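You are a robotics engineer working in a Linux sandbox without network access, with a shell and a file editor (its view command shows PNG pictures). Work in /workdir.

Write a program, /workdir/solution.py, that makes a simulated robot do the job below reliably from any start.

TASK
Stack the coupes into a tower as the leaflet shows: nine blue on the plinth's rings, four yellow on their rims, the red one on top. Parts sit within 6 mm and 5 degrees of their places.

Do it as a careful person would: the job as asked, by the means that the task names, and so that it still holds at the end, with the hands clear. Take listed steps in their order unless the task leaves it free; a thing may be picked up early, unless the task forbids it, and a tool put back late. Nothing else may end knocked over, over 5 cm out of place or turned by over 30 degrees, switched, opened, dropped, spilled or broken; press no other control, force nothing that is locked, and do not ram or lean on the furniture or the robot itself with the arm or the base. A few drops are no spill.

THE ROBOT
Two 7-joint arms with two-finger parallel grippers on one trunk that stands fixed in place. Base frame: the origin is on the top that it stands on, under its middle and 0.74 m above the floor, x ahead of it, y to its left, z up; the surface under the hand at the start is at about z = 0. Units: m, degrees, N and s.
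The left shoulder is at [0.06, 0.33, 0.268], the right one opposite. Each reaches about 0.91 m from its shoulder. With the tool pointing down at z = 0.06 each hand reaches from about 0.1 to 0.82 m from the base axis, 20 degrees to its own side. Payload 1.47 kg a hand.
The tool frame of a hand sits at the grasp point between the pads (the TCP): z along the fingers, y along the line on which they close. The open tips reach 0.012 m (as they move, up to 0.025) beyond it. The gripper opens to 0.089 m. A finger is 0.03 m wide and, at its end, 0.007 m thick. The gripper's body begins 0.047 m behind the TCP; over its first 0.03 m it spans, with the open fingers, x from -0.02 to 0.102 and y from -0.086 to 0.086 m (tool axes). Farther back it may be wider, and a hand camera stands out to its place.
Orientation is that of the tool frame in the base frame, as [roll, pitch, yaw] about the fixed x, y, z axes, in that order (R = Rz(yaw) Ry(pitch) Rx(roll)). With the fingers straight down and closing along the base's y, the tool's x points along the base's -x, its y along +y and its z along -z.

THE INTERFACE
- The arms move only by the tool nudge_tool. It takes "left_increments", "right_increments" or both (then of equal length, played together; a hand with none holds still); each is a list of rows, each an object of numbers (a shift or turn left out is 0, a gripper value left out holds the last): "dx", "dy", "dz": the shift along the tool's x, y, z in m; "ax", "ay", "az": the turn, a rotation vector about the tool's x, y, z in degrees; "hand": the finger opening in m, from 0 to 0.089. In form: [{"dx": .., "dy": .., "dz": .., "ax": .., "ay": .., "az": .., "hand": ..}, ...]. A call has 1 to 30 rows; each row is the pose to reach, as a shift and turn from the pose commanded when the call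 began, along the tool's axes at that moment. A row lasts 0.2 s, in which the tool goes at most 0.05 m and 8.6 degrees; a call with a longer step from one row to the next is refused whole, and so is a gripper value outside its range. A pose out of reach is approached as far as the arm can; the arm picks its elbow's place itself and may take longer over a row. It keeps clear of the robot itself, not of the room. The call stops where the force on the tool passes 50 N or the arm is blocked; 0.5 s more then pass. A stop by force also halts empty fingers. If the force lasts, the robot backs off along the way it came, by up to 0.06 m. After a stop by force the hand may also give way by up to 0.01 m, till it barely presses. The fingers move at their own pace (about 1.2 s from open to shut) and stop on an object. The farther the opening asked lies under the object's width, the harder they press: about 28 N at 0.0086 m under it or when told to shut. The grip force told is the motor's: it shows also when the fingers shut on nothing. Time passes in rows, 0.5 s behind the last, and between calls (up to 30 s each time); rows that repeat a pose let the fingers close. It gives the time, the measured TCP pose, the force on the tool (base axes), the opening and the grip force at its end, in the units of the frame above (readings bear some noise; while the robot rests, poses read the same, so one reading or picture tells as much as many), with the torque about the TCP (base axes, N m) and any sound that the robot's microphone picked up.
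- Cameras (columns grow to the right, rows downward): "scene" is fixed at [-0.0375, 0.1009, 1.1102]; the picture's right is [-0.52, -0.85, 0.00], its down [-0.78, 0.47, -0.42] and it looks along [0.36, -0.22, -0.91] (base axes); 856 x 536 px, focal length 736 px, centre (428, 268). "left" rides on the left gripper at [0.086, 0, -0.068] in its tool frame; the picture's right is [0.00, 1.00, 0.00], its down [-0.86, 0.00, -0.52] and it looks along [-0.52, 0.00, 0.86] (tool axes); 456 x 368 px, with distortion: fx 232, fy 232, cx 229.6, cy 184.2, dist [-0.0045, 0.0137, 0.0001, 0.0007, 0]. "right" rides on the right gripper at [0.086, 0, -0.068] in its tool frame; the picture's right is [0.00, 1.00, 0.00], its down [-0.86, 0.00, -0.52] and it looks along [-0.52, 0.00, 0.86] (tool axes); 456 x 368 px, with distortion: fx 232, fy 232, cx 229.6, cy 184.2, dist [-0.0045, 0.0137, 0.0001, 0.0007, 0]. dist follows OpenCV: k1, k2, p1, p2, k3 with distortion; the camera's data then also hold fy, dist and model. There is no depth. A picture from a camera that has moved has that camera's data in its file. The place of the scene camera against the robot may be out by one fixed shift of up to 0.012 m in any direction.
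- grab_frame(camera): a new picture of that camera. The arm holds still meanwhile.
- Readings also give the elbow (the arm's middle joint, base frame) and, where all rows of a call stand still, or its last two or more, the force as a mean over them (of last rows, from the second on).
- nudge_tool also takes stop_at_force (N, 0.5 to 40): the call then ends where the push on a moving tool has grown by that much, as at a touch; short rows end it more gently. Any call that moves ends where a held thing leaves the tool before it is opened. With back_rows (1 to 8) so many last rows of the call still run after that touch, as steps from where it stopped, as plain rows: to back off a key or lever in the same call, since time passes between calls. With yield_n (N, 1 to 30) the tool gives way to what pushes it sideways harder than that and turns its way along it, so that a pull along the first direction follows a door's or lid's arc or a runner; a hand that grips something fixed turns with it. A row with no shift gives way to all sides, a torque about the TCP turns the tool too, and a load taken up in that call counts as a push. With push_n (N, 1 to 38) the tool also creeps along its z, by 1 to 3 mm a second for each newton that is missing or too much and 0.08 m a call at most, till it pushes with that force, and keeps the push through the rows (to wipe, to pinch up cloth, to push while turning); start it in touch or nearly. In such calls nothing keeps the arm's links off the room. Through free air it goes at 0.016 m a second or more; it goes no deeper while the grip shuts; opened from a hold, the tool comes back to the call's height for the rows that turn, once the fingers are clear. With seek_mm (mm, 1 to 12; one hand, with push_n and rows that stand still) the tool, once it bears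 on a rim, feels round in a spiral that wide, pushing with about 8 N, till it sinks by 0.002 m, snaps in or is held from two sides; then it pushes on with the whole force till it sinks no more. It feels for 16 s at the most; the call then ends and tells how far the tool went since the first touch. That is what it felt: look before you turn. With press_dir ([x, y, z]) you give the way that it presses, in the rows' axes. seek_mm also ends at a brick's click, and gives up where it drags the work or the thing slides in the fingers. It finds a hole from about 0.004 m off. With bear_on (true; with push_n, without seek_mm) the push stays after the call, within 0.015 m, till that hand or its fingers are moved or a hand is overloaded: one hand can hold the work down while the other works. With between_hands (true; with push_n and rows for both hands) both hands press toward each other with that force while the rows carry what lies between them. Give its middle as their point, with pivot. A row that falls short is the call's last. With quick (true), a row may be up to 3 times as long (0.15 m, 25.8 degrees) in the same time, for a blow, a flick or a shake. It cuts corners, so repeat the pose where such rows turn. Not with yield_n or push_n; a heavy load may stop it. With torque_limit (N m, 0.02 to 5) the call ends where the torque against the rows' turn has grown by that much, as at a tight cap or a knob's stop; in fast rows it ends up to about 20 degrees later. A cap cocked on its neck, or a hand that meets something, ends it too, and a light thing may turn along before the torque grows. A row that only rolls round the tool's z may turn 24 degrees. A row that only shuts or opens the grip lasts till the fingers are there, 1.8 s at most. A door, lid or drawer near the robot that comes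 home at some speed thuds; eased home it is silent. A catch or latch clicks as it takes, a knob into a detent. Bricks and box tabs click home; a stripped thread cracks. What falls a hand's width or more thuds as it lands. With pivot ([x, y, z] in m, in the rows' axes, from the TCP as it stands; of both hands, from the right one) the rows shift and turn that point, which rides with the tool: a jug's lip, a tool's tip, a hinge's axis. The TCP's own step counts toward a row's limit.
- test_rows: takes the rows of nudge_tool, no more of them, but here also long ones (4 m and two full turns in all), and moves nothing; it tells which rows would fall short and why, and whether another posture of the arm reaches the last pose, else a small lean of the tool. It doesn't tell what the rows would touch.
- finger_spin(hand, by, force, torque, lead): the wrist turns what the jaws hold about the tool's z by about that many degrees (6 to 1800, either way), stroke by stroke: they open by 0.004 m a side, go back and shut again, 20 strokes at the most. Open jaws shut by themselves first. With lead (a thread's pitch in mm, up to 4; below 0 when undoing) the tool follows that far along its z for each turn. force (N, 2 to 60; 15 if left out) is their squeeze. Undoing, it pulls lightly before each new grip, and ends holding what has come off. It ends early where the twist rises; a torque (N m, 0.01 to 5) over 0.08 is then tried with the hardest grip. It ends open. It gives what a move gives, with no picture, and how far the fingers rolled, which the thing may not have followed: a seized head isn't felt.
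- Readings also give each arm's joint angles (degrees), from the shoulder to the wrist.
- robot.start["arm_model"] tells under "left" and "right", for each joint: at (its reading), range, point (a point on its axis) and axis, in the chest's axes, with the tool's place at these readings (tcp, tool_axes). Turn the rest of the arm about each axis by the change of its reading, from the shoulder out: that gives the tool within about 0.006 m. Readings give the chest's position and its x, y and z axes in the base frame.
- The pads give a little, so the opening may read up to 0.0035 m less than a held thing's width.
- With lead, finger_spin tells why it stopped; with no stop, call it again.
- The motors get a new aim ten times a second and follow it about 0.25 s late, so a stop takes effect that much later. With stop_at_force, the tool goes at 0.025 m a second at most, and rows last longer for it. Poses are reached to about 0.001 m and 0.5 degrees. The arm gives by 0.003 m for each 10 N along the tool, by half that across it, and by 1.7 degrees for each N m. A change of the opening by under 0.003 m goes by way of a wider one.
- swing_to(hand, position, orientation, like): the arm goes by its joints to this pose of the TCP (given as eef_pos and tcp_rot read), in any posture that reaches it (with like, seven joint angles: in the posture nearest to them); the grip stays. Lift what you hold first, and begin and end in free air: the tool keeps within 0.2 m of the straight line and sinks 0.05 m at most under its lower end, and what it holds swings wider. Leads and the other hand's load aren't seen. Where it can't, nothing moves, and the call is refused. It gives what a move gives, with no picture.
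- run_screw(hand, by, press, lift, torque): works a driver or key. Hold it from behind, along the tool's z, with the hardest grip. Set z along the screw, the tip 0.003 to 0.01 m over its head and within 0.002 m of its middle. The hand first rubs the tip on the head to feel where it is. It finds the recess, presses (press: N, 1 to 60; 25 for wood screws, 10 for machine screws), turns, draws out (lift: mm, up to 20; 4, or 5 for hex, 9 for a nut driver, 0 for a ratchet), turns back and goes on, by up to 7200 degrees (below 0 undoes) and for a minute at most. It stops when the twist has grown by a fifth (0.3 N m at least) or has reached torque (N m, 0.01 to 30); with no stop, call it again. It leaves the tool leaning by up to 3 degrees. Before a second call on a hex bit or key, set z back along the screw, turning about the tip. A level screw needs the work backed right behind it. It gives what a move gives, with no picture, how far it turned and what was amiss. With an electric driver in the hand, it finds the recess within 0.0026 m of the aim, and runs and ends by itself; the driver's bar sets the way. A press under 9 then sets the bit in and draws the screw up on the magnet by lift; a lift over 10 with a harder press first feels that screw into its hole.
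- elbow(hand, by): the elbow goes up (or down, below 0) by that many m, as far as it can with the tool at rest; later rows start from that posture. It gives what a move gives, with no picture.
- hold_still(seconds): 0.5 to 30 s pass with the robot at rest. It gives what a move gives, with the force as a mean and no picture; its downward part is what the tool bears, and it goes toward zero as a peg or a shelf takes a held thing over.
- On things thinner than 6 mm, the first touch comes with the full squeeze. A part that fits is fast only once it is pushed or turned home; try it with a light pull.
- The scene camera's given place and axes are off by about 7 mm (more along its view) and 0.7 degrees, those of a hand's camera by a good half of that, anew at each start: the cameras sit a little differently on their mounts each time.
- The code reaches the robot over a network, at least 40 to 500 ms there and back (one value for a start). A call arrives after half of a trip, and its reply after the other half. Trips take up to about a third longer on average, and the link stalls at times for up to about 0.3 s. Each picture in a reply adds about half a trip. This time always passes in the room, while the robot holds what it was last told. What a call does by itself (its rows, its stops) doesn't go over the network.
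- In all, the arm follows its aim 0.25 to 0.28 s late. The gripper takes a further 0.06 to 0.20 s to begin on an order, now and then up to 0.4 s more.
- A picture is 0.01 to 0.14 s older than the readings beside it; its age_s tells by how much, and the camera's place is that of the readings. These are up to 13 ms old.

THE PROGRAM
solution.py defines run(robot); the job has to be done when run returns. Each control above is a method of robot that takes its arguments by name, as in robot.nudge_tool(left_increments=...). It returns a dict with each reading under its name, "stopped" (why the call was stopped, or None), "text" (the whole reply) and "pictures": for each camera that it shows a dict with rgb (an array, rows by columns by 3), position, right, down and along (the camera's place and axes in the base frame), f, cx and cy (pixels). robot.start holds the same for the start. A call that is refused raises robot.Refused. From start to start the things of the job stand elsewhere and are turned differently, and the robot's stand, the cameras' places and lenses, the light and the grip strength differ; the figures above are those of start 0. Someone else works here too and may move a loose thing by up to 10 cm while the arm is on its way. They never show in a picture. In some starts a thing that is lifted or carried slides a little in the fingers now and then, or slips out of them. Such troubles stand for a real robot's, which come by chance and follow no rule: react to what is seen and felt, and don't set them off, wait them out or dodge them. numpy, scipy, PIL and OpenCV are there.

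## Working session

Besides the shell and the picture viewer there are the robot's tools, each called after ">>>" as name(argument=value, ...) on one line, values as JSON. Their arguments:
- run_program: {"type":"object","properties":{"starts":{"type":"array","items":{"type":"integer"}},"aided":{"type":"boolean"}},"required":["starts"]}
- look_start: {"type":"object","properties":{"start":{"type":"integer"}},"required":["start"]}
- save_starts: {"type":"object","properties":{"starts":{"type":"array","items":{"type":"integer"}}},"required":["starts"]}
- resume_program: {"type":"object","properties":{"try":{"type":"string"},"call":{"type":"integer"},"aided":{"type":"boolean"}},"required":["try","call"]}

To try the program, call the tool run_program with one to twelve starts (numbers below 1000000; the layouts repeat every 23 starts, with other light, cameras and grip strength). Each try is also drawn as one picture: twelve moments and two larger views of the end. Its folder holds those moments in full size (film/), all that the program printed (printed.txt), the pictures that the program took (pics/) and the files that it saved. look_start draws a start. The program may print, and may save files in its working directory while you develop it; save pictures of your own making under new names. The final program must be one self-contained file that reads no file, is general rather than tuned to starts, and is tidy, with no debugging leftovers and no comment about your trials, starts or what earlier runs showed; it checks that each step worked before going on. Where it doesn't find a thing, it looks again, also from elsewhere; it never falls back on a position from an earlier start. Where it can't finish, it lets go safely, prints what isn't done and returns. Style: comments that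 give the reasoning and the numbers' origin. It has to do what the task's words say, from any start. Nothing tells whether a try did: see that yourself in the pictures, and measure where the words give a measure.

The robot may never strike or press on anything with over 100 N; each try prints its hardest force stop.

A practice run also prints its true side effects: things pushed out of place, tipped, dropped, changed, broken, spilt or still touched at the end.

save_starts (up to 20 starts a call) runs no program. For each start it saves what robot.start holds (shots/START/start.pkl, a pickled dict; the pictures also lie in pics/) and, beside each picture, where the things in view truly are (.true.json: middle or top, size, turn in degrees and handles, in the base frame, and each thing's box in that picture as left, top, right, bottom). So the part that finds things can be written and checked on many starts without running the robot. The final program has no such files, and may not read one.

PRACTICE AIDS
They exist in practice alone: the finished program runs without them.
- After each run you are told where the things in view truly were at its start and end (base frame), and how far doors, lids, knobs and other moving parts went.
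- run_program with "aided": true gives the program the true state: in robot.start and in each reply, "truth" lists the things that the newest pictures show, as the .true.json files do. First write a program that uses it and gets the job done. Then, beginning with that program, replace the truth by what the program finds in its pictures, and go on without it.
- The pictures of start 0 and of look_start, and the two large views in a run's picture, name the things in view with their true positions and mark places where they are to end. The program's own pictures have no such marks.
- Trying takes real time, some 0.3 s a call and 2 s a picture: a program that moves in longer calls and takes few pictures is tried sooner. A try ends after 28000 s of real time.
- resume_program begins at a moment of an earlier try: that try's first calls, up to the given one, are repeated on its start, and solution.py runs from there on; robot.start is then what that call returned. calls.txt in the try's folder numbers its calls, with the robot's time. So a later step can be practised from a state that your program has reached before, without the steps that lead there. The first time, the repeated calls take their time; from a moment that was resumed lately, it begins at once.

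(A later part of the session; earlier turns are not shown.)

```bash
cd /workdir/dev && cat p3_job.py
```

```text
# ---------------------------------------------------------------- the job

COUNTS = {"blue": 9, "yellow": 4, "red": 1}
GRIP_HEIGHT = HEIGHT - 0.006   # of the TCP over the sole: the pads cover the bowl's straight wall
OVER = 0.025                   # room under a travelling hand or foot; a coupe may slide down a little
MAX_TWIST = 140                # the wrist ends at 175 degrees, and near that the elbow swings wide
CRAMPED = 0.215                # nearer to its own base than this, an arm can't point straight down
WALLS = 0.61                   # the room's walls stand at least this far to each side of the plinth
POLE = np.array([-0.03, 0.0])  # the robot's camera pole


class Slot:
    """A place in the tower, by its level and its cell in pitches from the plinth's middle."""

    def __init__(self, colour, level, cell):
        self.colour, self.level, self.cell = colour, level, np.array(cell, float)
        self.coupe = None

    def __str__(self):
        return f"{self.colour} at {self.cell.tolist()}"


Move = namedtuple("Move", "arm coupe pick put sole slot")


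def grip_pose(arm, sole, twist, pitch=0.0):
    """The tool round a standing coupe.

    Upright, the pads sit 5 mm toward the camera, away from the neighbours in the tower.
    Leaning, they stay 8 mm further back, which keeps the lowered camera higher.
    """
    pose = arm.pose_at(sole + (0, 0, GRIP_HEIGHT), twist, pitch)
    return shifted(pose, axes_of(pose).apply((0, 0, -0.008) if pitch else (0.005, 0, 0)))


def carried(coupe, start, goal):
    """Where a coupe in the hand gets to when the tool goes from one pose to another."""
    turn = axes_of(goal) * axes_of(start).inv()
    return Coupe(coupe.colour, goal[:3] + turn.apply(coupe.sole - start[:3]), turn * coupe.axes)


def upright_at(pose, coupe, sole):
    """The tool pose that stands the coupe, held as it is at `pose`, upright on `sole`."""
    turn = Rotation.align_vectors([0, 0, 1.0], coupe.axis)[0]
    angles = (turn * axes_of(pose)).as_euler("xyz", degrees=True)
    return np.concatenate([sole + turn.apply(pose[:3] - coupe.sole), pose[3:] + wrap(angles - pose[3:])])


class Job:
    def __init__(self, robot):
        self.robot = robot
        self.arms = [Arm(robot, "left"), Arm(robot, "right")]
        pictures = robot.start["pictures"]
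        self.white = {camera: white_of(picture["rgb"]) for camera, picture in pictures.items()}
        self.mounts = {camera: np.zeros(6) for camera in pictures}
        self.views = [self.view(arm, pictures) for arm in (None, *self.arms)]
        self.leaflet = search_leaflet(self.views)[1]
        self.middle = self.leaflet[1]
        self.plinth = self.front = None
        self.parked = set()
        self.slots = ([Slot("blue", 0, cell) for cell in RINGS]
                      + [Slot("yellow", 1, cell / 2) for cell in RINGS if cell.all()] + [Slot("red", 2, (0, 0))])
        self.loose = []

    def other(self, arm):
        return self.arms[arm is self.arms[0]]

    def placed(self):
        return [slot.coupe for slot in self.slots if slot.coupe]

    def coupes(self, but=None):
        return [coupe for coupe in self.loose + self.placed() if coupe is not but]

    def sole_of(self, slot):
        return at_height(on_plinth(self.plinth, slot.cell), PLINTH_TOP + slot.level * HEIGHT)

    # ------------------------------------------------------------ looking

    def view(self, arm, pictures):
        camera = arm.side if arm else "scene"
        view = View(camera, pictures[camera], self.white[camera], self.mounts[camera])
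        if arm:
            view = view.without(hand_corners(arm.pose, arm.read("finger_gap"))[:2])
            # The finger links and the housing fill the picture's lower edge.
            view.clear[int(0.82 * len(view.clear)):] = 0
        return view

    def look(self, arm=None):
        """A new view from this arm's hand, or from the scene camera."""
        return self.view(arm, self.robot.grab_frame(camera=arm.side if arm else "scene")["pictures"])

    def apart(self, view, coupe):
        """The view less the places where known coupes of the same colour would blur an outline."""
        return view.without([part for other in self.coupes(but=coupe) if other.colour == coupe.colour
                             and np.linalg.norm(other.sole - coupe.sole) > 0.03 for part in other.parts()])

    def note_coupes(self, view):
        """Bring the list of coupes that stand on the table up to date with a view."""
        for coupe in list(self.loose):
            coloured, visible = coverage(view, coupe)
            if view.camera != "scene" and visible > 0.9 and coloured < 0.3:
                dbg("  gone", coupe.colour, coupe.sole.round(3))  #D
                self.loose.remove(coupe)
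        for coupe, share in standing_coupes(view):
            on_slate = np.abs(turned(coupe.sole[:2] - self.plinth[:2], -self.plinth[2])).max() < PLINTH_HALF
            behind = turned(coupe.sole[:2] - self.leaflet[:2], -self.leaflet[2])
            if share < 0.55 or on_slate or (behind[0] > -0.02 and abs(behind[1]) < 0.22):
                continue
            known = [other for other in self.loose if np.linalg.norm(other.sole - coupe.sole) < 0.045]
            if known and view.camera == "scene":
                continue
            if not known: dbg("  new", coupe.colour, coupe.sole.round(3), view.camera, round(share, 2))  #D
            self.loose = [other for other in self.loose if other not in known] + [coupe]

    def missing(self):
        seen = [coupe.colour for coupe in self.coupes()]
        return [colour for colour, count in COUNTS.items() if seen.count(colour) < count]

    def find_plinth(self):
        """The plinth's rough place, from the views at hand or else from over the table."""
        score, plinth = max((search_plinth(view) for view in self.views), key=lambda hit: hit[0])
        for arm, x in ((arm, x) for x in (0.40, 0.30, 0.48) for arm in self.arms):
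            # With all nine rings in view the contrast is 0.25 or more, with six under 0.15.
            if score <= 0.2 and self.go(arm, arm.pose_at((x, self.middle + 0.08 * arm.outward, 0.34))):
                score, plinth = search_plinth(self.look(arm))
        if score <= 0.2:
            raise Trouble("the plinth was not found")
        return plinth

    def survey(self):
        """Find the plinth, calibrate the cameras on its rings, then find leaflet and coupes."""
        for arm in self.arms:
            arm.move(raised(arm.pose, max(0.34 - arm.pose[2], 0)))
        self.plinth = self.find_plinth()
        self.middle = self.plinth[1]
        sightings = []
        for arm in self.arms:
            for twist, aside in ((-100, 0.07), (0, -0.04), (100, 0.07))[::1 if arm.twist(arm.pose) < 0 else -1]:
                away = unit(heading(self.plinth[:2] - arm.base))
                aside = max(aside, 0.29 - arm.reach(self.plinth))
                if not any(self.go(arm, arm.pose_at(at_height(self.plinth[:2] + aside * away, 0.22), twist * share))
                           for share in (1.0, 0.7, 0.4)):
                    continue
                self.views.append(self.look(arm))
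                contrast, rough = search_plinth(self.views[-1])
                rough, agreeing = follow_plinth(self.views[-1], rough if contrast > 0.2 else self.plinth)
                dbg("cal", arm.side, round(arm.twist(arm.pose)), round(contrast, 2), agreeing, rough.round(4))  #D
                if agreeing > 60:
                    sightings.append((self.views[-1], rough))
                    self.plinth = rough
        contrast, rough = search_plinth(self.views[0])
        if contrast > 0.2:
            sightings.append((self.views[0], follow_plinth(self.views[0], rough)[0]))
        self.plinth, mounts, error = calibrate(sightings)
        self.mounts.update(mounts)
        for view in self.views:
            view.remount(self.mounts[view.camera])
        self.leaflet = search_leaflet(self.views)[1]
        for view in self.views:
            self.note_coupes(view)
        dbg(f"plinth at {self.plinth.round(4)}, rings fit to {error:.2f} mm; leaflet at {self.leaflet.round(3)}", {k: (v * 1000).round(1) for k, v in mounts.items()})  #D

    def search(self, near=None):
        """Look from the scene camera and then all round each arm till no coupe is missing."""
        if self.missing():
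            self.note_coupes(self.look())
        places = [(arm, (x, self.middle + aside * arm.outward), twist) for arm in self.arms
                  for x, aside, twist in ((0.38, 0.42, 0), (0.45, 0.28, -130 * arm.outward), (0.30, 0.08, 0),
                                          (0.48, 0.05, 0), (0.24, 0.48, 0), (0.54, 0.40, 0), (0.2, 0.0, 90 * arm.outward))]
        places.sort(key=lambda place: place[0] in self.parked)
        if near is not None:
            places.sort(key=lambda place: np.linalg.norm(place[1] - near[:2]))
        for arm, place, twist in places:
            if self.missing() and self.go(arm, arm.pose_at((*place, 0.34), twist)):
                self.note_coupes(self.look(arm))

    # ------------------------------------------------------------ getting about

    def obstacles(self, but=None):
        return np.concatenate([coupe.shell() for coupe in self.coupes(but)]
                              + [leaflet_sheet(self.leaflet, 0.012, margin=0.01)])

    def wall_room(self, arm, angles, pose):
        """How far the arm and its hand stay from what stands round the table: a wall on the
        right, one behind the leaflet, and on the left a cabinet beside the rear half."""
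        middles, radii = arm.bulk(angles)
        x, y, _ = np.vstack([middles, hand_corners(pose, WIDE).reshape(-1, 3)]).T - np.c_[[self.leaflet[0], self.middle, 0]]
        room = np.min([WALLS + y, 0.19 - x, np.maximum(WALLS - y, -0.30 - x)], 0)
        return (room - np.pad(radii, (0, len(room) - len(radii)))).min()

    def way(self, arm, start, goal, under=0.025, holding=None):
        """Legs from one pose to another: back along the fingers, across at a safe height, down.

        `under` is how far the hand or its load reaches below the TCP.
        """
        z = max(start[2], goal[2], PLINTH_TOP + HEIGHT + OVER + under)
        first, last = backed(start, z), backed(goal, z)
        other, sheet = self.other(arm), leaflet_sheet(self.leaflet, 0.04)
        soles = [coupe.sole for coupe in self.coupes(but=holding)]
        # An arm can't fold close to its base, and the hand sweeps 0.11 round its TCP.
        zones = [([arm.base], 0.30, 60), ([POLE, other.base], 0.24, 60), ([other.pose], 0.33, 60),
                 (sheet[sheet[:, 2] > z - under - OVER], 0.08, 200), (sheet[sheet[:, 2] > z], 0.14, 200),
                 ([sole for sole in soles if sole[2] + HEIGHT + 0.01 > z - under], 0.15, 200)]
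        if holding:
            # Should it slip, it had better not land on another coupe.
            zones += [(soles, 0.09, 4), ([sole for sole in soles if sole[2] > 0.005], 0.11, 10)]
        places = route(first, last, zones)
        share = np.append(0, np.cumsum(np.linalg.norm(np.diff(places, axis=0), axis=1) + 1e-9))
        share /= share[-1]
        across = first + share[:, None] * (last - first)
        across[:, :2] = places
        # The wrist's own twist changes evenly, so it never passes its end stop.
        across[:, 5] = heading((places - arm.base).T) + arm.twist(first) + share * (arm.twist(last) - arm.twist(first))
        return [first] * int(z - start[2] > 0.002) + [across] + [goal] * int(z - goal[2] > 0.002)

    def passable(self, arm, empty, loaded=(), coupe=None):
        """Whether the arm gets along these legs, the loaded ones with the coupe in its hand."""
        runs = rows_of(arm.pose, [*empty, *loaded])
        poses, gripped = np.vstack(runs), sum(map(len, runs[:len(empty)]))
        angles, points = arm.angles, self.obstacles(but=coupe)
        # A way out of a tight spot may be as tight as the spot.
        slack, room = min(arm.slack(angles) - 1, 3), min(self.wall_room(arm, angles, arm.pose) - 0.01, 0)
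        for index, pose in enumerate(poses):
            angles = arm.solve(pose, angles)
            if angles is None or arm.slack(angles) < slack: dbg("   joints", index, len(poses), angles if angles is None else angles.round())  #D
            elif self.wall_room(arm, angles, pose) < room: dbg("   wall", index, len(poses), angles.round(), pose.round(2))  #D
            if angles is None or arm.slack(angles) < slack or self.wall_room(arm, angles, pose) < room:
                return False
            near = clearance(pose, WIDE if index < gripped else AJAR, points)
            if index >= gripped:
                near = min(near, carried(coupe, poses[gripped - 1] if gripped else arm.pose, pose).clearance(points))
            if near < 0.001:
                dbg("   near", index, gripped, len(poses), pose.round(3))  #D
                return False
        return arm.can_follow(poses)

    def straighten(self, arm):
        """Undo the elbow's drift: rows leave it a little further out each time round."""
        upright = arm.posture(arm.pose)
        if (upright is not None and abs(arm.angles[2]) > 20 and arm.slack(upright) > 3
                and self.wall_room(arm, upright, arm.pose) > min(self.wall_room(arm, arm.angles, arm.pose) - 0.005, 0.02)
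                and clearance(arm.pose, WIDE, self.obstacles()) > 0.04):
            arm.swivel_to(upright)

    def travel(self, arm, pose, gap=None):
        """Take the empty hand to a pose, if it can get there."""
        legs = self.way(arm, arm.pose, pose)
        if not self.passable(arm, legs):
            return False
        self.parked.discard(arm)
        arm.move(*legs, step=0.048, gap=gap)
        return True

    def park(self, arm):
        """Take an arm out of the other's way."""
        for aside, x in ((aside, x) for aside in (0.44, 0.38, 0.32) for x in (0.40, 0.47, 0.32)):
            pose = arm.pose_at((x, self.middle + aside * arm.outward, 0.32))
            if arm not in self.parked and self.travel(arm, pose):
                self.straighten(arm)
                self.parked.add(arm)
        if arm not in self.parked: dbg("COULD NOT PARK", arm.side)  #D

    def go(self, arm, pose):
        """Take the empty hand to a pose with the other arm out of the way, if it can get there."""
        if arm.posture(pose) is None:
            return False
        self.park(self.other(arm))
        self.straighten(arm)
        return self.travel(arm, pose)

    # ------------------------------------------------------------ choosing

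    def strain(self, arm, pose):
        """A cost for holding a pose: 0 if that is easy, infinite if the arm can't."""
        angles = arm.posture(pose)
        if angles is None or arm.slack(angles) < 3 or self.other(arm).reach(pose) < 0.14:
            return np.inf
        return (max(15 - arm.slack(angles), 0) / 15 + 20 * max(0.05 - self.wall_room(arm, angles, pose), 0)
                + 20 * max(0.21 - self.other(arm).reach(pose), 0))
< truncated lines 282-303 >
...m.twist(pose) - twist) / 30, pose)
                for cost, pose in self.grips(arm, sole, AJAR, twist + np.array([0, -20, 20, -40, 40]), 0, points)]

    def choose_front(self):
        """Bowls stand 6 mm apart, too close for a finger. So each level grows from one corner
        along a diagonal, with the fingers across it and the camera ahead, where it sees the
        foot on bare slate. Take the diagonal that suits the arms best."""
        def strain(front):
            self.front = front
            costs = [[min([cost for cost, _ in self.puts(arm, slot, self.obstacles())], default=9) for arm in self.arms]
                     for slot in self.slots]
            return np.min(costs, 1).sum() + 0.1 * np.sum(costs) + abs(wrap(self.plinth[2] + heading(front))) / 45

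        self.front = min((cell for cell in RINGS if cell.all()), key=strain)
        dbg("front", self.front, wrap(self.plinth[2] + heading(self.front)))  #D

    def next_slots(self):
        """The open slots of the lowest open level that have no open slot behind them."""
        gaps = [slot for slot in self.slots if not slot.coupe]
        gaps = [slot for slot in gaps if slot.level == gaps[0].level]
        return [slot for slot in gaps
                if not any(other is not slot and ((slot.cell - other.cell) * self.front >= 0).all() for other in gaps)]

    def entry(self, move):
        """The pose in which the coupe is measured before it goes in: up a little, and ahead."""
        ahead = 0.02 * unit(self.plinth[2] + heading(self.front)) * bool(move.slot)
        return shifted(move.put, (*ahead, OVER))

    def pairings(self, arm, coupe, picks, puts):
        """A few unlike combinations of (cost, pose) picks and (cost, pose, sole, slot) puts."""
        options = [(pick_cost + put_cost + (abs(arm.twist(pick) - arm.twist(put)) + abs(arm.twist(pick) - arm.twist(arm.pose))) / 300,
                    Move(arm, coupe, pick, put, sole, slot)) for pick_cost, pick in picks for put_cost, put, sole, slot in puts]
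        tried = []
        for _, move in sorted(options, key=lambda option: option[0]):
            if len(tried) < 5 and all(abs(move.pick[5] - other.pick[5]) > 25 or np.linalg.norm(move.sole - other.sole) > 0.05
                                      or abs(move.put[5] - other.put[5]) > 30 for other in tried):
                tried.append(move)
                yield move

    def into_tower(self, coupes):
        """Moves that bring one of these coupes straight into the tower, best first."""
        slots, pairs = self.next_slots(), []
        for arm in self.arms:
            for coupe in coupes:
                if coupe.colour == slots[0].colour and CRAMPED - 0.01 < arm.reach(coupe.sole) < 0.72:
                    # An arm close to the plinth can fill only some slots, so it goes first.
                    pairs.append((np.linalg.norm(coupe.sole[:2] - self.plinth[:2]) + 0.4 * (arm in self.parked)
                                  + 3 * max(arm.reach(coupe.sole) - self.other(arm).reach(coupe.sole), 0)
                                  - (arm.reach(self.plinth) < CRAMPED + 1.5 * PITCH), arm, coupe))
        for _, arm, coupe in sorted(pairs, key=lambda pair: pair[0]):
            points = self.obstacles(but=coupe)
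            # The slots nearest the arm's base are best left to the other arm.
            puts = [(cost - arm.reach(pose), pose, self.sole_of(slot), slot)
                    for slot in slots for cost, pose in self.puts(arm, slot, points)]
            if puts:
                yield from self.pairings(arm, coupe, self.picks(arm, coupe, 0, points), puts)

    def free_spots(self, arm, coupe, taker):
        """Soles on the bare table, nearest first, where the taker can grip a coupe from above."""
        spots = table_grid(0.03).reshape(-1, 2)
        off_plinth = np.abs(turned(spots - self.plinth[:2], -self.plinth[2])).max(1) - PLINTH_HALF
        good = ((off_plinth > 0.06) & (np.abs(spots[:, 1] - self.middle) < WALLS - 0.14)
                & (spots[:, 0] > 0.12) & (spots[:, 0] < self.leaflet[0] - 0.06)
                & (np.maximum(arm.reach(spots), taker.reach(spots)) < 0.66)
                & (np.min([each.reach(spots) for each in self.arms], 0) > CRAMPED + 0.03)
                & (np.linalg.norm(spots - coupe.sole[:2], axis=1) > 0.03))
        for other in self.coupes(but=coupe):
            good &= np.linalg.norm(spots - other.sole[:2], axis=1) > 0.085
        for lane in self.lanes(but=coupe):
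            good &= np.linalg.norm(spots - lane, axis=1) > 0.08
        return sorted(at_height(spots[good], 0), key=lambda spot: np.linalg.norm(spot - coupe.sole))

    def lanes(self, but=None):
        """Where the lowered camera must go to get the coupes that stand close to a base."""
        return [coupe.sole[:2] + 0.11 * unit(heading(coupe.sole[:2] - arm.base))
                for coupe in self.cramped() if coupe is not but for arm in self.arms if arm.reach(coupe.sole) < CRAMPED]

    def cramped(self):
        """The coupes too close to one arm's base for it, and too close or too far for the other."""
        return [coupe for coupe in self.loose for arm in self.arms if arm.reach(coupe.sole) < CRAMPED
                and (arm.reach(coupe.sole) < 0.18 or self.other(arm).reach(coupe.sole) > 0.62)]

    def aside(self, coupe, hand_over=False):
        """Moves that set a coupe down where it is easier to get."""
        points = self.obstacles(but=coupe)
        for arm in sorted(self.arms, key=lambda arm: arm.reach(coupe.sole)):
            takers = [self.other(arm), arm] if hand_over or arm.reach(self.plinth) < CRAMPED + PITCH else [arm]
            for taker in takers:
                for pitch in (0, 20, 32, 44):
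                    picks, puts = self.picks(arm, coupe, pitch, points), []
                    for spot in self.free_spots(arm, coupe, taker) if picks else ():
                        if len(puts) < 12:
                            puts += [(cost + 4 * np.linalg.norm(spot - coupe.sole), pose, spot, None) for cost, pose
                                     in self.grips(arm, spot, WIDE, np.arange(-90, 91, 45), pitch, points)[:2]]
                    yield from self.pairings(arm, coupe, picks, puts)

    def moves(self):
        """All moves that help, the most urgent first."""
        # The tower could later bar the way to the cramped coupes, so they come out first.
        for coupe in sorted(self.cramped(), key=lambda coupe: min(self.arms, key=lambda arm: arm.reach(coupe.sole)) in self.parked):
            yield from self.aside(coupe)
        in_lanes = [coupe for coupe in self.loose if coupe not in self.cramped()
                    and any(np.linalg.norm(coupe.sole[:2] - lane) < 0.08 for lane in self.lanes())]
        yield from self.into_tower(in_lanes)
        for coupe in in_lanes:
            yield from self.aside(coupe)
        yield from self.into_tower(self.loose)
        for coupe in sorted(self.loose, key=lambda coupe: -np.linalg.norm(coupe.sole[:2] - self.plinth[:2])):
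            if coupe.colour == self.next_slots()[0].colour:
                yield from self.aside(coupe, hand_over=True)

    def choose(self):
        for move in self.moves():
            arm = move.arm
            self.park(self.other(arm))
            self.straighten(arm)
            loaded = self.way(arm, move.pick, self.entry(move), GRIP_HEIGHT, move.coupe) + [move.put]
            # The hand must also be able to leave again.
            loaded += [raised(move.put, 0.045), backed(raised(move.put, 0.045), move.put[2] + 0.085)]
            if self.passable(arm, self.way(arm, arm.pose, move.pick), loaded, move.coupe):
                return move
            dbg("  no", arm.side, move.coupe.sole.round(3), round(arm.twist(move.pick)), move.pick[4], "->", move.sole.round(3), round(arm.twist(move.put)))  #D
        return None

    # ------------------------------------------------------------ handling a coupe

    def pick(self, arm, coupe, pose):
        """Grip a standing coupe after a last look at it; returns it as it is in the hand."""
        # The whole hand waits 15 mm over the rim.
        hover = pose[2] + coupe.sole[2] + HEIGHT + 0.015 - hand_corners(pose, WIDE)[..., 2].min()
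        self.parked.discard(arm)
        arm.move(*self.way(arm, arm.pose, backed(pose, hover)), step=0.048, gap=WIDE)
        view = self.look(arm)
        seen, share = fit_coupe([self.apart(view, coupe)], coupe, STANDING, reaches=(0.014, 0.008, 0.004, 0.002))
        self.loose.remove(coupe)
        self.note_coupes(view)
        if share < 0.5:
            raise Trouble(f"no {coupe.colour} coupe stands at {coupe.sole.round(3)}")
        self.loose = [other for other in self.loose if np.linalg.norm(other.sole - seen.sole) > 0.03] + [seen]
        pose = shifted(pose, seen.sole - coupe.sole)
        if clearance(pose, WIDE, self.obstacles(but=seen)) < 0.001:
            raise Trouble("another coupe stands in the hand's way")
        if np.linalg.norm(seen.sole - coupe.sole) > 0.003:
            arm.move(backed(pose, hover))
        if arm.feel_to(pose, force=4):
            dbg("  stop", arm.reading["stopped"], arm.pose.round(4), pose.round(4))  #D
            arm.move(backed(arm.pose, hover))
            raise Trouble("the fingers met something on their way down")
        gap = arm.set_gap(SHUT)
        dbg("pick", arm.side, coupe.colour, seen.sole.round(4), "moved", ((seen.sole - coupe.sole) * 1000).round(1), round(share, 2), "gap", gap, arm.read("grip_force"), "twist", round(arm.twist(pose)), "pitch", pose[4])  #D
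        if abs(gap - 2 * BOWL_RADIUS) > 0.005:
            arm.set_gap(WIDE)
            arm.move(backed(arm.pose, hover))
            raise Trouble("the fingers did not close on a bowl")
        self.loose.remove(seen)
        return seen

    def measure_held(self, arm, view, guess, resting=False):
        """The held coupe's pose. Between the pads it can slide and swing, but hardly go sideways."""
        along, across, down = axes_of(arm.pose).as_matrix().T
        along, down = np.cross(across, (0, 0, -1)), np.array([0, 0, -1.0])
        swing = guess.axes.apply(across, inverse=True)[:2]
        freedom = np.array([(*along * 0.005, 0, 0), (*across * 0.002, 0, 0), (*down * (0.0003 if resting else 0.005), 0, 0),
                            (0, 0, 0, *swing * 6), (0, 0, 0, -swing[1] * 0.5, swing[0] * 0.5)])
        view, fits = self.apart(view, guess), []
        for swung in (0, -2, 2, -4, 4):
            coupe, share = fit_coupe([view], guess.moved(swung * freedom[3]), freedom, reaches=(0.009, 0.005, 0.003, 0.002))
            if np.linalg.norm(coupe.along(GRIP_HEIGHT) - guess.along(GRIP_HEIGHT)) < 0.018:
                fits.append((coupe, share))
                if share > 0.7:
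                    break
        return max(fits, key=lambda fit: fit[1], default=(guess, 0.0))

    def put(self, move, held):
        """Carry the held coupe to its place, set it down by touch and let go."""
        arm, sole, entry, start = move.arm, move.sole, self.entry(move), move.arm.pose
        legs = self.way(arm, start, entry, GRIP_HEIGHT, held)
        arm.move(*legs[:-1] if legs[-1] is entry else legs)
        if legs[-1] is entry:
            view = self.look(arm)
            seen, share = self.measure_held(arm, view, carried(held, start, arm.pose))  #D
            dbg("  high", ((seen.sole - carried(held, start, arm.pose).sole) * 1000).round(1), "tilt %.1f" % seen.tilt, round(share, 2), "gap", arm.read("finger_gap"))  #D
            if arm.feel_to(entry, force=3):
                raise Trouble("the coupe met something on its way down: %s" % arm.reading["stopped"])
        view, guess = self.look(arm), carried(held, start, arm.pose)
        held, share = self.measure_held(arm, view, guess)
        plinth, agreeing = follow_plinth(view.without(held.parts()), self.plinth)
        dbg("  held", ((held.sole - guess.sole) * 1000).round(1), "tilt %.1f" % held.tilt, round(share, 2), "gap", arm.read("finger_gap"), "plinth", agreeing, ((plinth - self.plinth) * (1000, 1000, 1)).round(1))  #D
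        if share < 0.4:
            held = guess
        start = arm.pose
        goal = upright_at(start, held, sole)
        arm.move(shifted(goal, (*(entry - move.put)[:2] / 5, 0.009)), step=0.012)
        for attempt in range(3):
            touched = arm.feel_to(raised(goal, 0.005), force=3) or arm.feel_to(raised(goal, -0.006), force=2, fine=0.011)
            guess = carried(held, start, arm.pose)
            height = guess.sole[2] - sole[2]
            guess.sole[2] = sole[2]
            held, share = self.measure_held(arm, self.look(arm), guess, resting=True)
            start = arm.pose
            dbg("  down", touched, "%.1f" % (height * 1000), ((held.sole - sole) * 1000).round(1), "tilt %.1f" % held.tilt, round(share, 2), (arm.reading["stopped"] or "")[:90])  #D
            if share < 0.4 or not move.slot or (np.linalg.norm(held.sole[:2] - sole[:2]) < 0.0018 and held.tilt < 3) or attempt == 2:
                break
            goal = upright_at(start, held, sole)
            arm.move(raised(arm.pose, 0.005), raised(goal, 0.007))
        arm.set_gap(AJAR)
        arm.move(raised(arm.pose, 0.045), step=0.025)
        seen = Coupe(held.colour, sole)
        seen, share = fit_coupe([self.apart(self.look(arm), seen)], seen, STANDING)
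        dbg(f"{move.slot}: off by {((seen.sole - sole) * 1000).round(1)} mm", round(share, 2), arm.side, arm.reading["t"], sole.round(4))  #D
        if move.slot:
            move.slot.coupe = seen if share > 0.4 else Coupe(held.colour, sole)
        else:
            self.loose.append(seen)
        arm.move(backed(arm.pose, arm.pose[2] + 0.04))

    def build(self):
        self.survey()
        self.search()
        dbg("missing", self.missing(), len(self.loose))  #D
        self.choose_front()
        for _ in range(40):
            if not self.next_slots():
                break
            move = self.choose()
            if not move:
                dbg("NO PLAN", [(c.colour, c.sole.round(3)) for c in self.loose], [str(s) for s in self.next_slots()])  #D
                break
            try:
                held = self.pick(move.arm, move.coupe, move.pick)
            except Trouble as trouble:
                dbg("TROUBLE", trouble)  #D
                self.search(near=move.coupe.sole)
                continue
            try:
                self.put(move, held)
            except Trouble as trouble:
                dbg("TROUBLE", trouble, move.arm.reading["text"])  #D
                self.look(move.arm)
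                self.look()
                self.robot.hold_still(seconds=3)
                self.look(move.arm)
                self.look()
                move.arm.move(raised(move.arm.pose, 0.1))
                self.look(move.arm)
                return
        for arm in self.arms:
            self.park(arm)


def run(robot):
    Job(robot).build()
```

```bash
cd /workdir/dev && sed -n 278,306p p3_job.py; cat mock.py; cat dbg.py; cat all.sh; cat c.py
```

```text
        if angles is None or arm.slack(angles) < 3 or self.other(arm).reach(pose) < 0.14:
            return np.inf
        return (max(15 - arm.slack(angles), 0) / 15 + 20 * max(0.05 - self.wall_room(arm, angles, pose), 0)
                + 20 * max(0.21 - self.other(arm).reach(pose), 0))

    def grips(self, arm, sole, gap, twists, pitch, points):
        """(cost, pose) of the grips round a sole that keep the hand off these points, best first."""
        points = points[np.linalg.norm(points[:, :2] - sole[:2], axis=1) < 0.35]
        options = []
        for twist in twists:
            pose = grip_pose(arm, sole, twist, pitch)
            room = clearance(pose, gap, points)
            if room > 0.002 and abs(twist) < MAX_TWIST:
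                options.append((0.005 / min(room, 0.02) + self.strain(arm, pose), pose))
        return sorted((option for option in options if option[0] < np.inf), key=lambda option: option[0])

    def picks(self, arm, coupe, pitch, points):
        """A leaning hand needs its wrist further out than the coupe, so it can hardly twist."""
        twists = np.arange(-45, 46, 15) if pitch else np.arange(-135, 136, 15)
        options = self.grips(arm, coupe.sole, WIDE, twists, pitch, points)
        return [(cost + bool(pitch) * abs(arm.twist(pose)) / 60, pose) for cost, pose in options]

    def puts(self, arm, slot, points):
        sole = self.sole_of(slot)
        twist = wrap(self.plinth[2] + heading(self.front) - heading(sole[:2] - arm.base))
        return [(cost + abs(arm.twist(pose) - twist) / 30, pose)
                for cost, pose in self.grips(arm, sole, AJAR, twist + np.array([0, -20, 20, -40, 40]), 0, points)]

    def choose_front(self):
"""Kinematic stand-in for the robot, to test the planner's logic offline."""
import sys, copy, types, time, os
sys.dont_write_bytecode = True
sys.path.insert(0, '/workdir')
os.environ.setdefault('OMP_NUM_THREADS','1'); os.environ.setdefault('OPENBLAS_NUM_THREADS','1')
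import numpy as np, cv2
cv2.setNumThreads(1)
import c as C
import solution as S
from scipy.spatial.transform import Rotation as Rot
COL = {'blue': (0.12, 0.30, 0.66), 'yellow': (0.80, 0.56, 0.10), 'red': (0.70, 0.10, 0.14)}
CAM = np.array([[0, 1, 0], [-0.857, 0, -0.515], [-0.515, 0, 0.857]])

def layout(L):
    th = []
    for k in (L, L + 23, L + 46):
        if k < 63:
            for t in C.truth(k):
                if not any(t['name'] == o['name'] and np.linalg.norm(np.subtract(t['centre'], o['centre'])) < 0.03 for o in th): th.append(t)
    return th

class Mock:
    class Refused(Exception): pass
    def __init__(self, n, slips=(), moves=(), seed=0, jitter=0):
        self.rng = np.random.default_rng(seed + n)
        st = C.start(n); th = layout(n % 23)
        self.st = st; self.t = 0; self.events = []; self.carries = 0; self.slips = dict(slips); self.moves = set(moves); self.pics = 0; self.tests = 0
        pl = [t for t in th if 'plinth' in t['name']][0]; lf = [t for t in th if t['name'] == 'leaflet'][0]
        self.plinth = np.array([*pl['centre'][:2], (pl['yaw'] + 45) % 90 - 45]); self.mid = self.plinth[1]
        self.leaflet = np.array([lf['centre'][0] - 0.0985, lf['centre'][1], (lf['yaw'] + 45) % 90 - 45])
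        self.coupes = [S.Coupe(t['name'].split()[0], (*t['centre'][:2], 0)) for t in th if t['name'].endswith('coupe')]
        for col, cnt in S.COUNTS.items():
            have = [k for k in self.coupes if k.colour == col]
            for k in have[cnt:]: self.coupes.remove(k)
            for _ in range(cnt - len(have)): self.coupes.append(S.Coupe(col, self.free_place(np.array([0.3, self.mid]), 0.45)))
        for _ in range(jitter):
            for k in list(self.coupes):
                self.coupes.remove(k); self.coupes.append(S.Coupe(k.colour, self.free_place(k.sole[:2], 0.1)))
        self.start = st
        self.arms = {s: S.Arm(self, s) for s in ('left', 'right')}
        self.q = {s: a.angles for s, a in self.arms.items()}
        self.pose = {s: a.pose.copy() for s, a in self.arms.items()}
        self.gap = {s: 0.089 for s in self.arms}; self.held = {s: None for s in self.arms}; self.force = {s: 0 for s in self.arms}
        self.rays = {}; self.travel = 0
        self.start = dict(st, pictures={c: self.render(c) for c in ('scene', 'left', 'right')})
    def free_place(self, near, within):
        while True:
            p = near + self.rng.uniform(-within, within, 2)
            if (np.linalg.norm(p - near) < within and 0.02 < p[0] < self.leaflet[0] - 0.04 and abs(p[1] - self.mid) < 0.5
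                and min(np.linalg.norm(p - b) for b in ((.06, .33), (.06, -.33), (0, 0))) > 0.105
                and np.abs(S.turned(p - self.plinth[:2], -self.plinth[2])).max() > 0.15
                and all(np.linalg.norm(k.along(0.04)[:2] - p) > 0.083 for k in self.coupes)): return np.append(p, 0)
    def render(self, cam):
        self.pics += 1
        p = {k: v for k, v in self.st['pictures'][cam].items() if k != 'rgb'}
        h, w = self.st['pictures'][cam]['rgb'].shape[:2]
        if cam != 'scene':
            R = S.axes_of(self.pose[cam]); p['position'] = (self.pose[cam][:3] + R.apply([0.086, 0, -0.068])).tolist()
            p['right'], p['down'], p['along'] = R.apply(CAM / np.linalg.norm(CAM, axis=1, keepdims=True)).tolist()
        if cam not in self.rays:
            uv = np.stack(np.meshgrid(np.arange(w), np.arange(h)), -1).reshape(-1, 1, 2).astype(float)
            self.rays[cam] = S.at_height(cv2.undistortPoints(uv, C.K(p), C.D(p)).reshape(h, w, 2), 1).astype(np.float32)
        d = self.rays[cam] @ C.Rc(p).astype(np.float32); o = np.float32(p['position'])
        img = np.full((h, w, 3), 0.75, np.float32)
        t = (0.012 - o[2]) / np.minimum(d[..., 2], -1e-3); xy = S.turned(o[:2] + t[..., None] * d[..., :2] - self.plinth[:2], -self.plinth[2])
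        on = np.abs(xy).max(-1) < 0.105
        rr = np.linalg.norm(xy[on] - np.clip(np.round(xy[on] / 0.062), -1, 1) * 0.062, axis=-1); px = t[on] / p['f']
        img[on] = 0.16 + np.clip((0.0008 - np.abs(rr - 0.0256)) / px + 0.5, 0, 1)[:, None] * np.float32((0.5, 0.45, 0.36))
        a = self.leaflet[2]; up = np.append(S.unit(a) * 0.5, 0.866); ac = np.append(S.unit(a + 90), 0); n = np.cross(up, ac); o0 = np.append(self.leaflet[:2], 0)
        t = ((o0 - o) @ n) / (d @ n + 1e-9); P = o + t[..., None] * d - o0
        row = np.floor(15.5 - P @ up / 0.02).astype(int); col = np.floor(10.5 - P @ ac / 0.02).astype(int)
        on = (t > 0) & (row >= 0) & (row < 15) & (col >= 0) & (col < 21)
        img[on] = np.array([[0.2 + 0.3 * '#+.'.index(m) for m in r] for r in S.LEAFLET])[row[on], col[on], None]
        v = types.SimpleNamespace(position=o, axes=C.Rc(p), focal=np.array([p['f'], p.get('fy', p['f'])]), centre=np.array([p['cx'], p['cy']]), dist=C.D(p))
        def paint(part, colour, alpha):
            if ((part - o) @ v.axes[2]).min() < 0.01: return
            px = S.View.project(v, part); lo = np.clip(px.min(0).astype(int) - 2, 0, (w, h)); hi = np.clip(px.max(0).astype(int) + 3, 0, (w, h))
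            if (hi - lo).min() < 2: return
            m = np.zeros(((hi[1] - lo[1]) * 4, (hi[0] - lo[0]) * 4), np.uint8)
            cv2.fillConvexPoly(m, cv2.convexHull(np.round(((px - lo + 0.5) * 4 - 0.5) * 4).astype(np.int32)), 255, shift=2)
            m = cv2.resize(m, tuple(hi - lo), interpolation=cv2.INTER_AREA)[..., None] / 255 * alpha
            sub = img[lo[1]:hi[1], lo[0]:hi[0]]; sub += m * (np.float32(colour) - sub)
        for k in sorted(self.coupes, key=lambda k: -np.linalg.norm(k.along(0.05) - o)):
            bowl, foot, stem = k.parts(48)
            for part, al in ((foot, 0.9), (stem, 0.7), (bowl, 0.75)): paint(part, COL[k.colour], al)
        if cam != 'scene':
            for part in S.hand_corners(self.pose[cam], self.gap[cam])[:2]: paint(part, (0.08,) * 3, 1)
            img[int(0.85 * h):] = 0.1
        img = cv2.GaussianBlur(img, (0, 0), 0.6) + self.rng.normal(0, 0.004, img.shape).astype(np.float32)
        p['rgb'] = np.clip(img * 255, 0, 255).astype(np.uint8); p['age_s'] = 0.05
        if os.environ.get('PICS'): cv2.imwrite('/tmp/mock_%03d_%s.png' % (self.pics, cam), p['rgb'][..., ::-1])
        return p
    def reply(self, stopped=None):
        r = {'t': round(self.t, 1), 'stopped': stopped, 'text': stopped or '', 'pictures': {}}
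        for s in self.arms:
            r.update({s + '_eef_pos': (self.pose[s][:3] + self.rng.normal(0, 0.0002, 3)).tolist(), s + '_tcp_rot': S.wrap(self.pose[s][3:]).tolist(), s + '_joint angles': self.q[s].tolist(),
                      s + '_finger_gap': self.gap[s], s + '_grip_force': self.force[s], s + '_wrist_force': [0, 0, 0]})
        return r
    def grab_frame(self, camera): self.t += 0.15; return {'pictures': {camera: self.render(camera)}}
    def hold_still(self, seconds): self.t += seconds; return self.reply()
    def goals(self, side, rows):
        p0 = self.pose[side]; R0 = S.axes_of(p0); out = []; last = p0
        for r in rows:
            e = (R0 * Rot.from_rotvec([r.get(k, 0) for k in ('ax', 'ay', 'az')], degrees=True)).as_euler('xyz', degrees=True)
            last = np.append(p0[:3] + R0.apply([r.get(k, 0) for k in ('dx', 'dy', 'dz')]), last[3:] + S.wrap(e - last[3:])); out.append(last)
        return out
    def tube(self, side, q):
        pts, ax, _ = self.arms[side].skeleton(q); b = self.arms[side].bulk(q)[0]
        chain = [pts[0] * (1, 1, 0), pts[0], b[0], b[1], b[2], b[3], b[4], pts[7] + (b[4] - pts[7]) * 0.3]
        return [np.linspace(a, z, 8) for a, z in zip(chain[:-1], chain[1:])]
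    def selfhit(self, side, q, pose):
        if q is None or self.arms[side].slack(q) < 0: return 'joint'
        o = 'left' if side == 'right' else 'right'; mine = self.tube(side, q); his = np.vstack(self.tube(o, self.q[o])); pole = np.linspace((-0.06, 0, 0), (-0.06, 0, 1), 40)
        allm = np.vstack(mine[1:])
        if np.linalg.norm(allm[:, None] - his, axis=-1).min() < 0.15: return 'other arm'
        if np.linalg.norm(allm[:, None] - pole, axis=-1).min() < 0.10: return 'pole'
        if S.clearance(pose, 0.08, np.vstack([pole, mine[0]])) < 0.0499: return 'body'
        if np.linalg.norm(np.vstack(mine[5:])[:, None] - mine[0], axis=-1).min() < 0.115: return 'shoulder'
        if np.linalg.norm(S.hand_corners(pose, 0.08).reshape(-1, 1, 3) - his, axis=-1).min() < 0.065: return 'other arm (hand)'
    def test_rows(self, **k):
        self.tests += 1; self.t += 0.5
        side = 'left' if 'left_increments' in k else 'right'; rows = k[side + '_increments']; assert len(rows) <= 30
        q = self.q[side]; g = np.vstack([self.pose[side]] + self.goals(side, rows))
        if np.linalg.norm(np.diff(g[:, :3], axis=0), axis=1).sum() > 4: raise self.Refused('long')
        for pose in S.eased(g, 0.04):
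            q = self.arms[side].solve(pose, q); why = self.selfhit(side, q, pose)
            if why: return {'text': 'would fall short: %s at %s' % (why, pose.round(2))}
        return {'text': 'every row is in reach'}
    def swing_to(self, hand, position, orientation, like):
        self.t += 1.5; self.q[hand] = self.arms[hand].solve(self.pose[hand], np.array(like)); return self.reply()
    def support(self, k):
        z = 0.012 if np.abs(S.turned(k.sole[:2] - self.plinth[:2], -self.plinth[2])).max() < 0.105 else 0
        return max([z] + [o.sole[2] + 0.078 for o in self.coupes if o is not k and o.tilt < 5 and np.linalg.norm(o.sole[:2] - k.sole[:2]) < 0.05 and o.sole[2] + 0.06 < k.sole[2]])
    def lay(self, k):
        """Put it on its side somewhere near."""
        self.coupes.remove(k); p = self.free_place(k.sole[:2], 0.2); self.coupes.append(k)
        k.axes = Rot.from_euler('yz', [86.7, self.rng.uniform(-180, 180)], degrees=True); k.sole = p + (0, 0, 0.024) - 0.039 * k.axis * (1, 1, 0)
    def note(self, what):
        if what[:30] not in [e[:30] for e in self.events[-2:]]: self.events.append(what); print('  MOCK EVENT', what)
    def grip(self, side, want):
        pose = self.pose[side]; R = S.axes_of(pose); k = self.held[side]
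        if k is not None and want > 0.056:
            self.held[side] = None; low = k.shell()[:, 2].min(); sup = self.support(k)
            if k.tilt < 15 and low - sup < 0.02: k.axes = Rot.identity(); k.sole[2] = sup
            else: self.note('dropped %.3f tilt %.0f' % (low - sup, k.tilt)); self.lay(k)
        if self.held[side] is None:
            self.gap[side] = want; self.force[side] = 0
            for k in self.coupes:
                loc = R.apply(k.along(0.071) - pose[:3], inverse=True)
                if want < 0.056 and abs(loc[0]) < 0.016 and abs(loc[1]) < 0.014 and -0.016 < loc[2] < 0.024:
                    k.sole = k.sole - R.apply([0, loc[1], 0]); self.held[side] = k; self.gap[side] = 0.0555; self.force[side] = 28; self.carries += 1; self.travel = 0
                    self.slip_at = self.rng.uniform(0.05, 0.3)
    def nudge_tool(self, stop_at_force=None, **k):
        side = 'left' if 'left_increments' in k else 'right'; rows = k[side + '_increments']; assert 0 < len(rows) <= 30
        arm = self.arms[side]; self.t += 0.7; goals = self.goals(side, rows)
        for a, b in zip([self.pose[side]] + goals, goals):
            if np.linalg.norm(a[:3] - b[:3]) > 0.0501 or np.degrees((S.axes_of(a).inv() * S.axes_of(b)).magnitude()) > 8.61: raise self.Refused('long row')
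        if self.carries in self.moves and self.held[side] is None and goals[-1][2] < 0.13 and not stop_at_force and len(rows) > 6:
            k = min(self.coupes, key=lambda k: np.linalg.norm(k.sole[:2] - goals[-1][:2]))
            if k.sole[2] < 0.005:
                self.moves.discard(self.carries); self.coupes.remove(k); k.sole = self.free_place(k.sole[:2], 0.1); self.coupes.append(k); print('  MOCK moved', k.colour, k.sole.round(3))
        for row, goal in zip(rows, goals):
            self.t += 0.2
            if 'hand' in row: self.grip(side, row['hand'])
            n = int(np.linalg.norm(goal[:3] - self.pose[side][:3]) / (0.001 if stop_at_force else 0.02)) + 1
            for pose in np.linspace(self.pose[side], goal, n + 1)[1:]:
                q = arm.solve(pose, self.q[side]); why = self.selfhit(side, q, pose) if not stop_at_force else None
                if why: self.note('fell short: ' + why + str(pose.round(2))); return self.reply()
                h = self.held[side]; others = [o.shell() for o in self.coupes if o is not h and np.linalg.norm(o.sole - pose[:3]) < 0.3]
                pts = np.vstack(others + [S.leaflet_sheet(self.leaflet, 0.02)])
                hit = 'hand' if S.clearance(pose, self.gap[side], pts) <= 0 or S.hand_corners(pose, self.gap[side])[..., 2].min() < 0 else None
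                if h is not None:
                    new = S.carried(h, self.pose[side], pose); low = new.shell()[:, 2].min() - 0.002
                    if low < self.support(h) - 0.0003 and pose[2] < self.pose[side][2] - 1e-4:
                        if not stop_at_force: self.note('held rams support')
                        return self.reply('touch')
                    if new.clearance(pts) <= 0 and np.linalg.norm(new.shell()[::3, None] - pts, axis=-1).min() < 0.002: hit = 'held'
                if hit:
                    self.note('%s hits something at %s guarded=%s' % (hit, pose.round(3), stop_at_force)); return self.reply('the force on the tool passed its limit')
                m, r = arm.bulk(q); room = (0.64 - np.abs(m[:, 1] - self.mid) - r).min()
                if room < 0 and self.t > 12: self.note('wall %s %.3f' % (side, room))
                if h is not None:
                    h.sole, h.axes = new.sole, new.axes; self.travel += np.linalg.norm(pose[:3] - self.pose[side][:3])
                self.pose[side], self.q[side] = pose, q
                if h is not None and self.carries in self.slips and self.travel > self.slip_at:
                    kind = self.slips.pop(self.carries); print('  MOCK slip', kind, h.sole.round(3))
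                    if kind == 'slide':
                        ax = h.axes.apply(S.axes_of(pose).apply([0, 1, 0]), inverse=True); m = h.moved([0, 0, -0.004, *(ax[:2] * self.rng.uniform(-10, 10))]); h.sole, h.axes = m.sole, m.axes
                    else:
                        self.held[side] = None; self.gap[side] = 0.04
                        if kind == 'lie': self.lay(h)
                        else:
                            self.coupes.remove(h); h.sole = self.free_place(h.sole[:2], 0.2); self.coupes.append(h); h.axes = Rot.identity()
                            if kind == 'flip': h.axes = Rot.from_euler('x', 180, degrees=True); h.sole[2] = 0.078
                        return self.reply('what the hand held has left it')
        return self.reply()
    def verdict(self):
        slots = [(0, c, 'blue') for c in S.RINGS] + [(1, c / 2, 'yellow') for c in S.RINGS if c.all()] + [(2, np.zeros(2), 'red')]
        errs = [min(np.linalg.norm(k.sole - S.at_height(S.on_plinth(self.plinth, c), 0.012 + 0.078 * l)) + (k.tilt > 5) for k in self.coupes if k.colour == col) for l, c, col in slots]
        return '%s done=%d worst=%.1f carries=%d t=%d pics=%d tests=%d events=%s' % ('OK ' if max(errs) < 0.006 and not self.events else 'BAD', sum(e < 0.006 for e in errs), max(errs) * 1000, self.carries, self.t, self.pics, self.tests, self.events)

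def one(n, **k):
    m = Mock(n, **k); t0 = time.time()
    S.Recorder.save = lambda self: None
    try: S.run(m)
    except Exception:
        import traceback; traceback.print_exc(file=sys.stdout); m.events.append('CRASH')
    print('RESULT', n, m.verdict(), 'cpu %d' % (time.time() - t0), flush=True)

if __name__ == '__main__':
    k = eval(os.environ.get('OPT', '{}'))
    for n in sys.argv[1:]: one(int(n), **k)


class Recorder:
    def __init__(self, robot):
        self._robot, self.start, self.Refused, self.log = robot, robot.start, robot.Refused, [("start", {}, robot.start)]

    def __getattr__(self, name):
        def call(**kwargs):
            try:
                reply = getattr(self._robot, name)(**kwargs)
            except self.Refused as refusal:
                self.log.append((name, kwargs, {"refused": str(refusal)}))
                raise
            self.log.append((name, kwargs, reply))
            return reply
        return call

    def save(self):
        import pickle
        def slim(reply):
            reply = dict(reply)
            if reply.get("pictures"):
                reply["pictures"] = {c: {k: v for k, v in p.items() if k != "rgb"} for c, p in reply["pictures"].items()}
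            return reply
        pickle.dump([(n, k, slim(r)) for n, k, r in self.log], open("log.pkl", "wb"))


np.set_printoptions(suppress=True, linewidth=200)
RECORDER = None


def dbg(*words):
    print("[%d]" % (len(RECORDER.log) - 1 if RECORDER else 0), *words)


def run(robot):
    global RECORDER
    RECORDER = Recorder(robot)
    try:
        Job(RECORDER).build()
    finally:
        RECORDER.save()
#!/bin/bash
# usage: all.sh tag starts...
tag=$1; shift; mkdir -p /tmp/mock/$tag; cd /workdir/dev
printf '%s\n' "$@" | xargs -P 2 -I{} sh -c "timeout 400 python3 mock.py {} > /tmp/mock/$tag/{}.txt 2>&1"
for n in "$@"; do echo "$(tail -1 /tmp/mock/$tag/$n.txt | cut -c1-250) no=$(grep -c '  no ' /tmp/mock/$tag/$n.txt) park=$(grep -c 'COULD NOT' /tmp/mock/$tag/$n.txt) trouble=$(grep -c TROUBLE /tmp/mock/$tag/$n.txt)"; done
import pickle,glob,cv2,numpy as np,json
from scipy.optimize import least_squares
from scipy.spatial.transform import Rotation as Rot
def K(p): return np.array([[p['f'],0,p['cx']],[0,p.get('fy',p['f']),p['cy']],[0,0,1.]])
def D(p): return np.array(p.get('dist',np.zeros(5)),float)
def Rc(p): return np.array([p['right'],p['down'],p['along']],float)
def proj(p,X):
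    q=(np.asarray(X,float)-p['position'])@Rc(p).T
    return cv2.projectPoints(q.reshape(-1,3),np.zeros(3),np.zeros(3),K(p),D(p))[0].reshape(-1,2)
def rays(p,uv):
    n=cv2.undistortPoints(np.asarray(uv,float).reshape(-1,1,2),K(p),D(p)).reshape(-1,2)
    return np.c_[n,np.ones(len(n))]@Rc(p)
def onplane(p,uv,z):
    d=rays(p,uv); return p['position']+d*((z-p['position'][2])/d[:,2])[:,None]
def start(s): return pickle.load(open(f'/workdir/shots/{s}/start.pkl','rb'))
def truth(s):
    th={}
    for c in ('scene','left','right'):
        for t in json.load(open(f'/workdir/shots/{s}/pics/000_{c}.true.json'))['things']:
            th[(t['name'],tuple(t['centre']))]=t
    return list(th.values())
def grid(ims,n):
    ims=list(ims)
    while len(ims)%n: ims.append(ims[0]*0)
    return np.vstack([np.hstack(ims[i:i+n]) for i in range(0,len(ims),n)])
```

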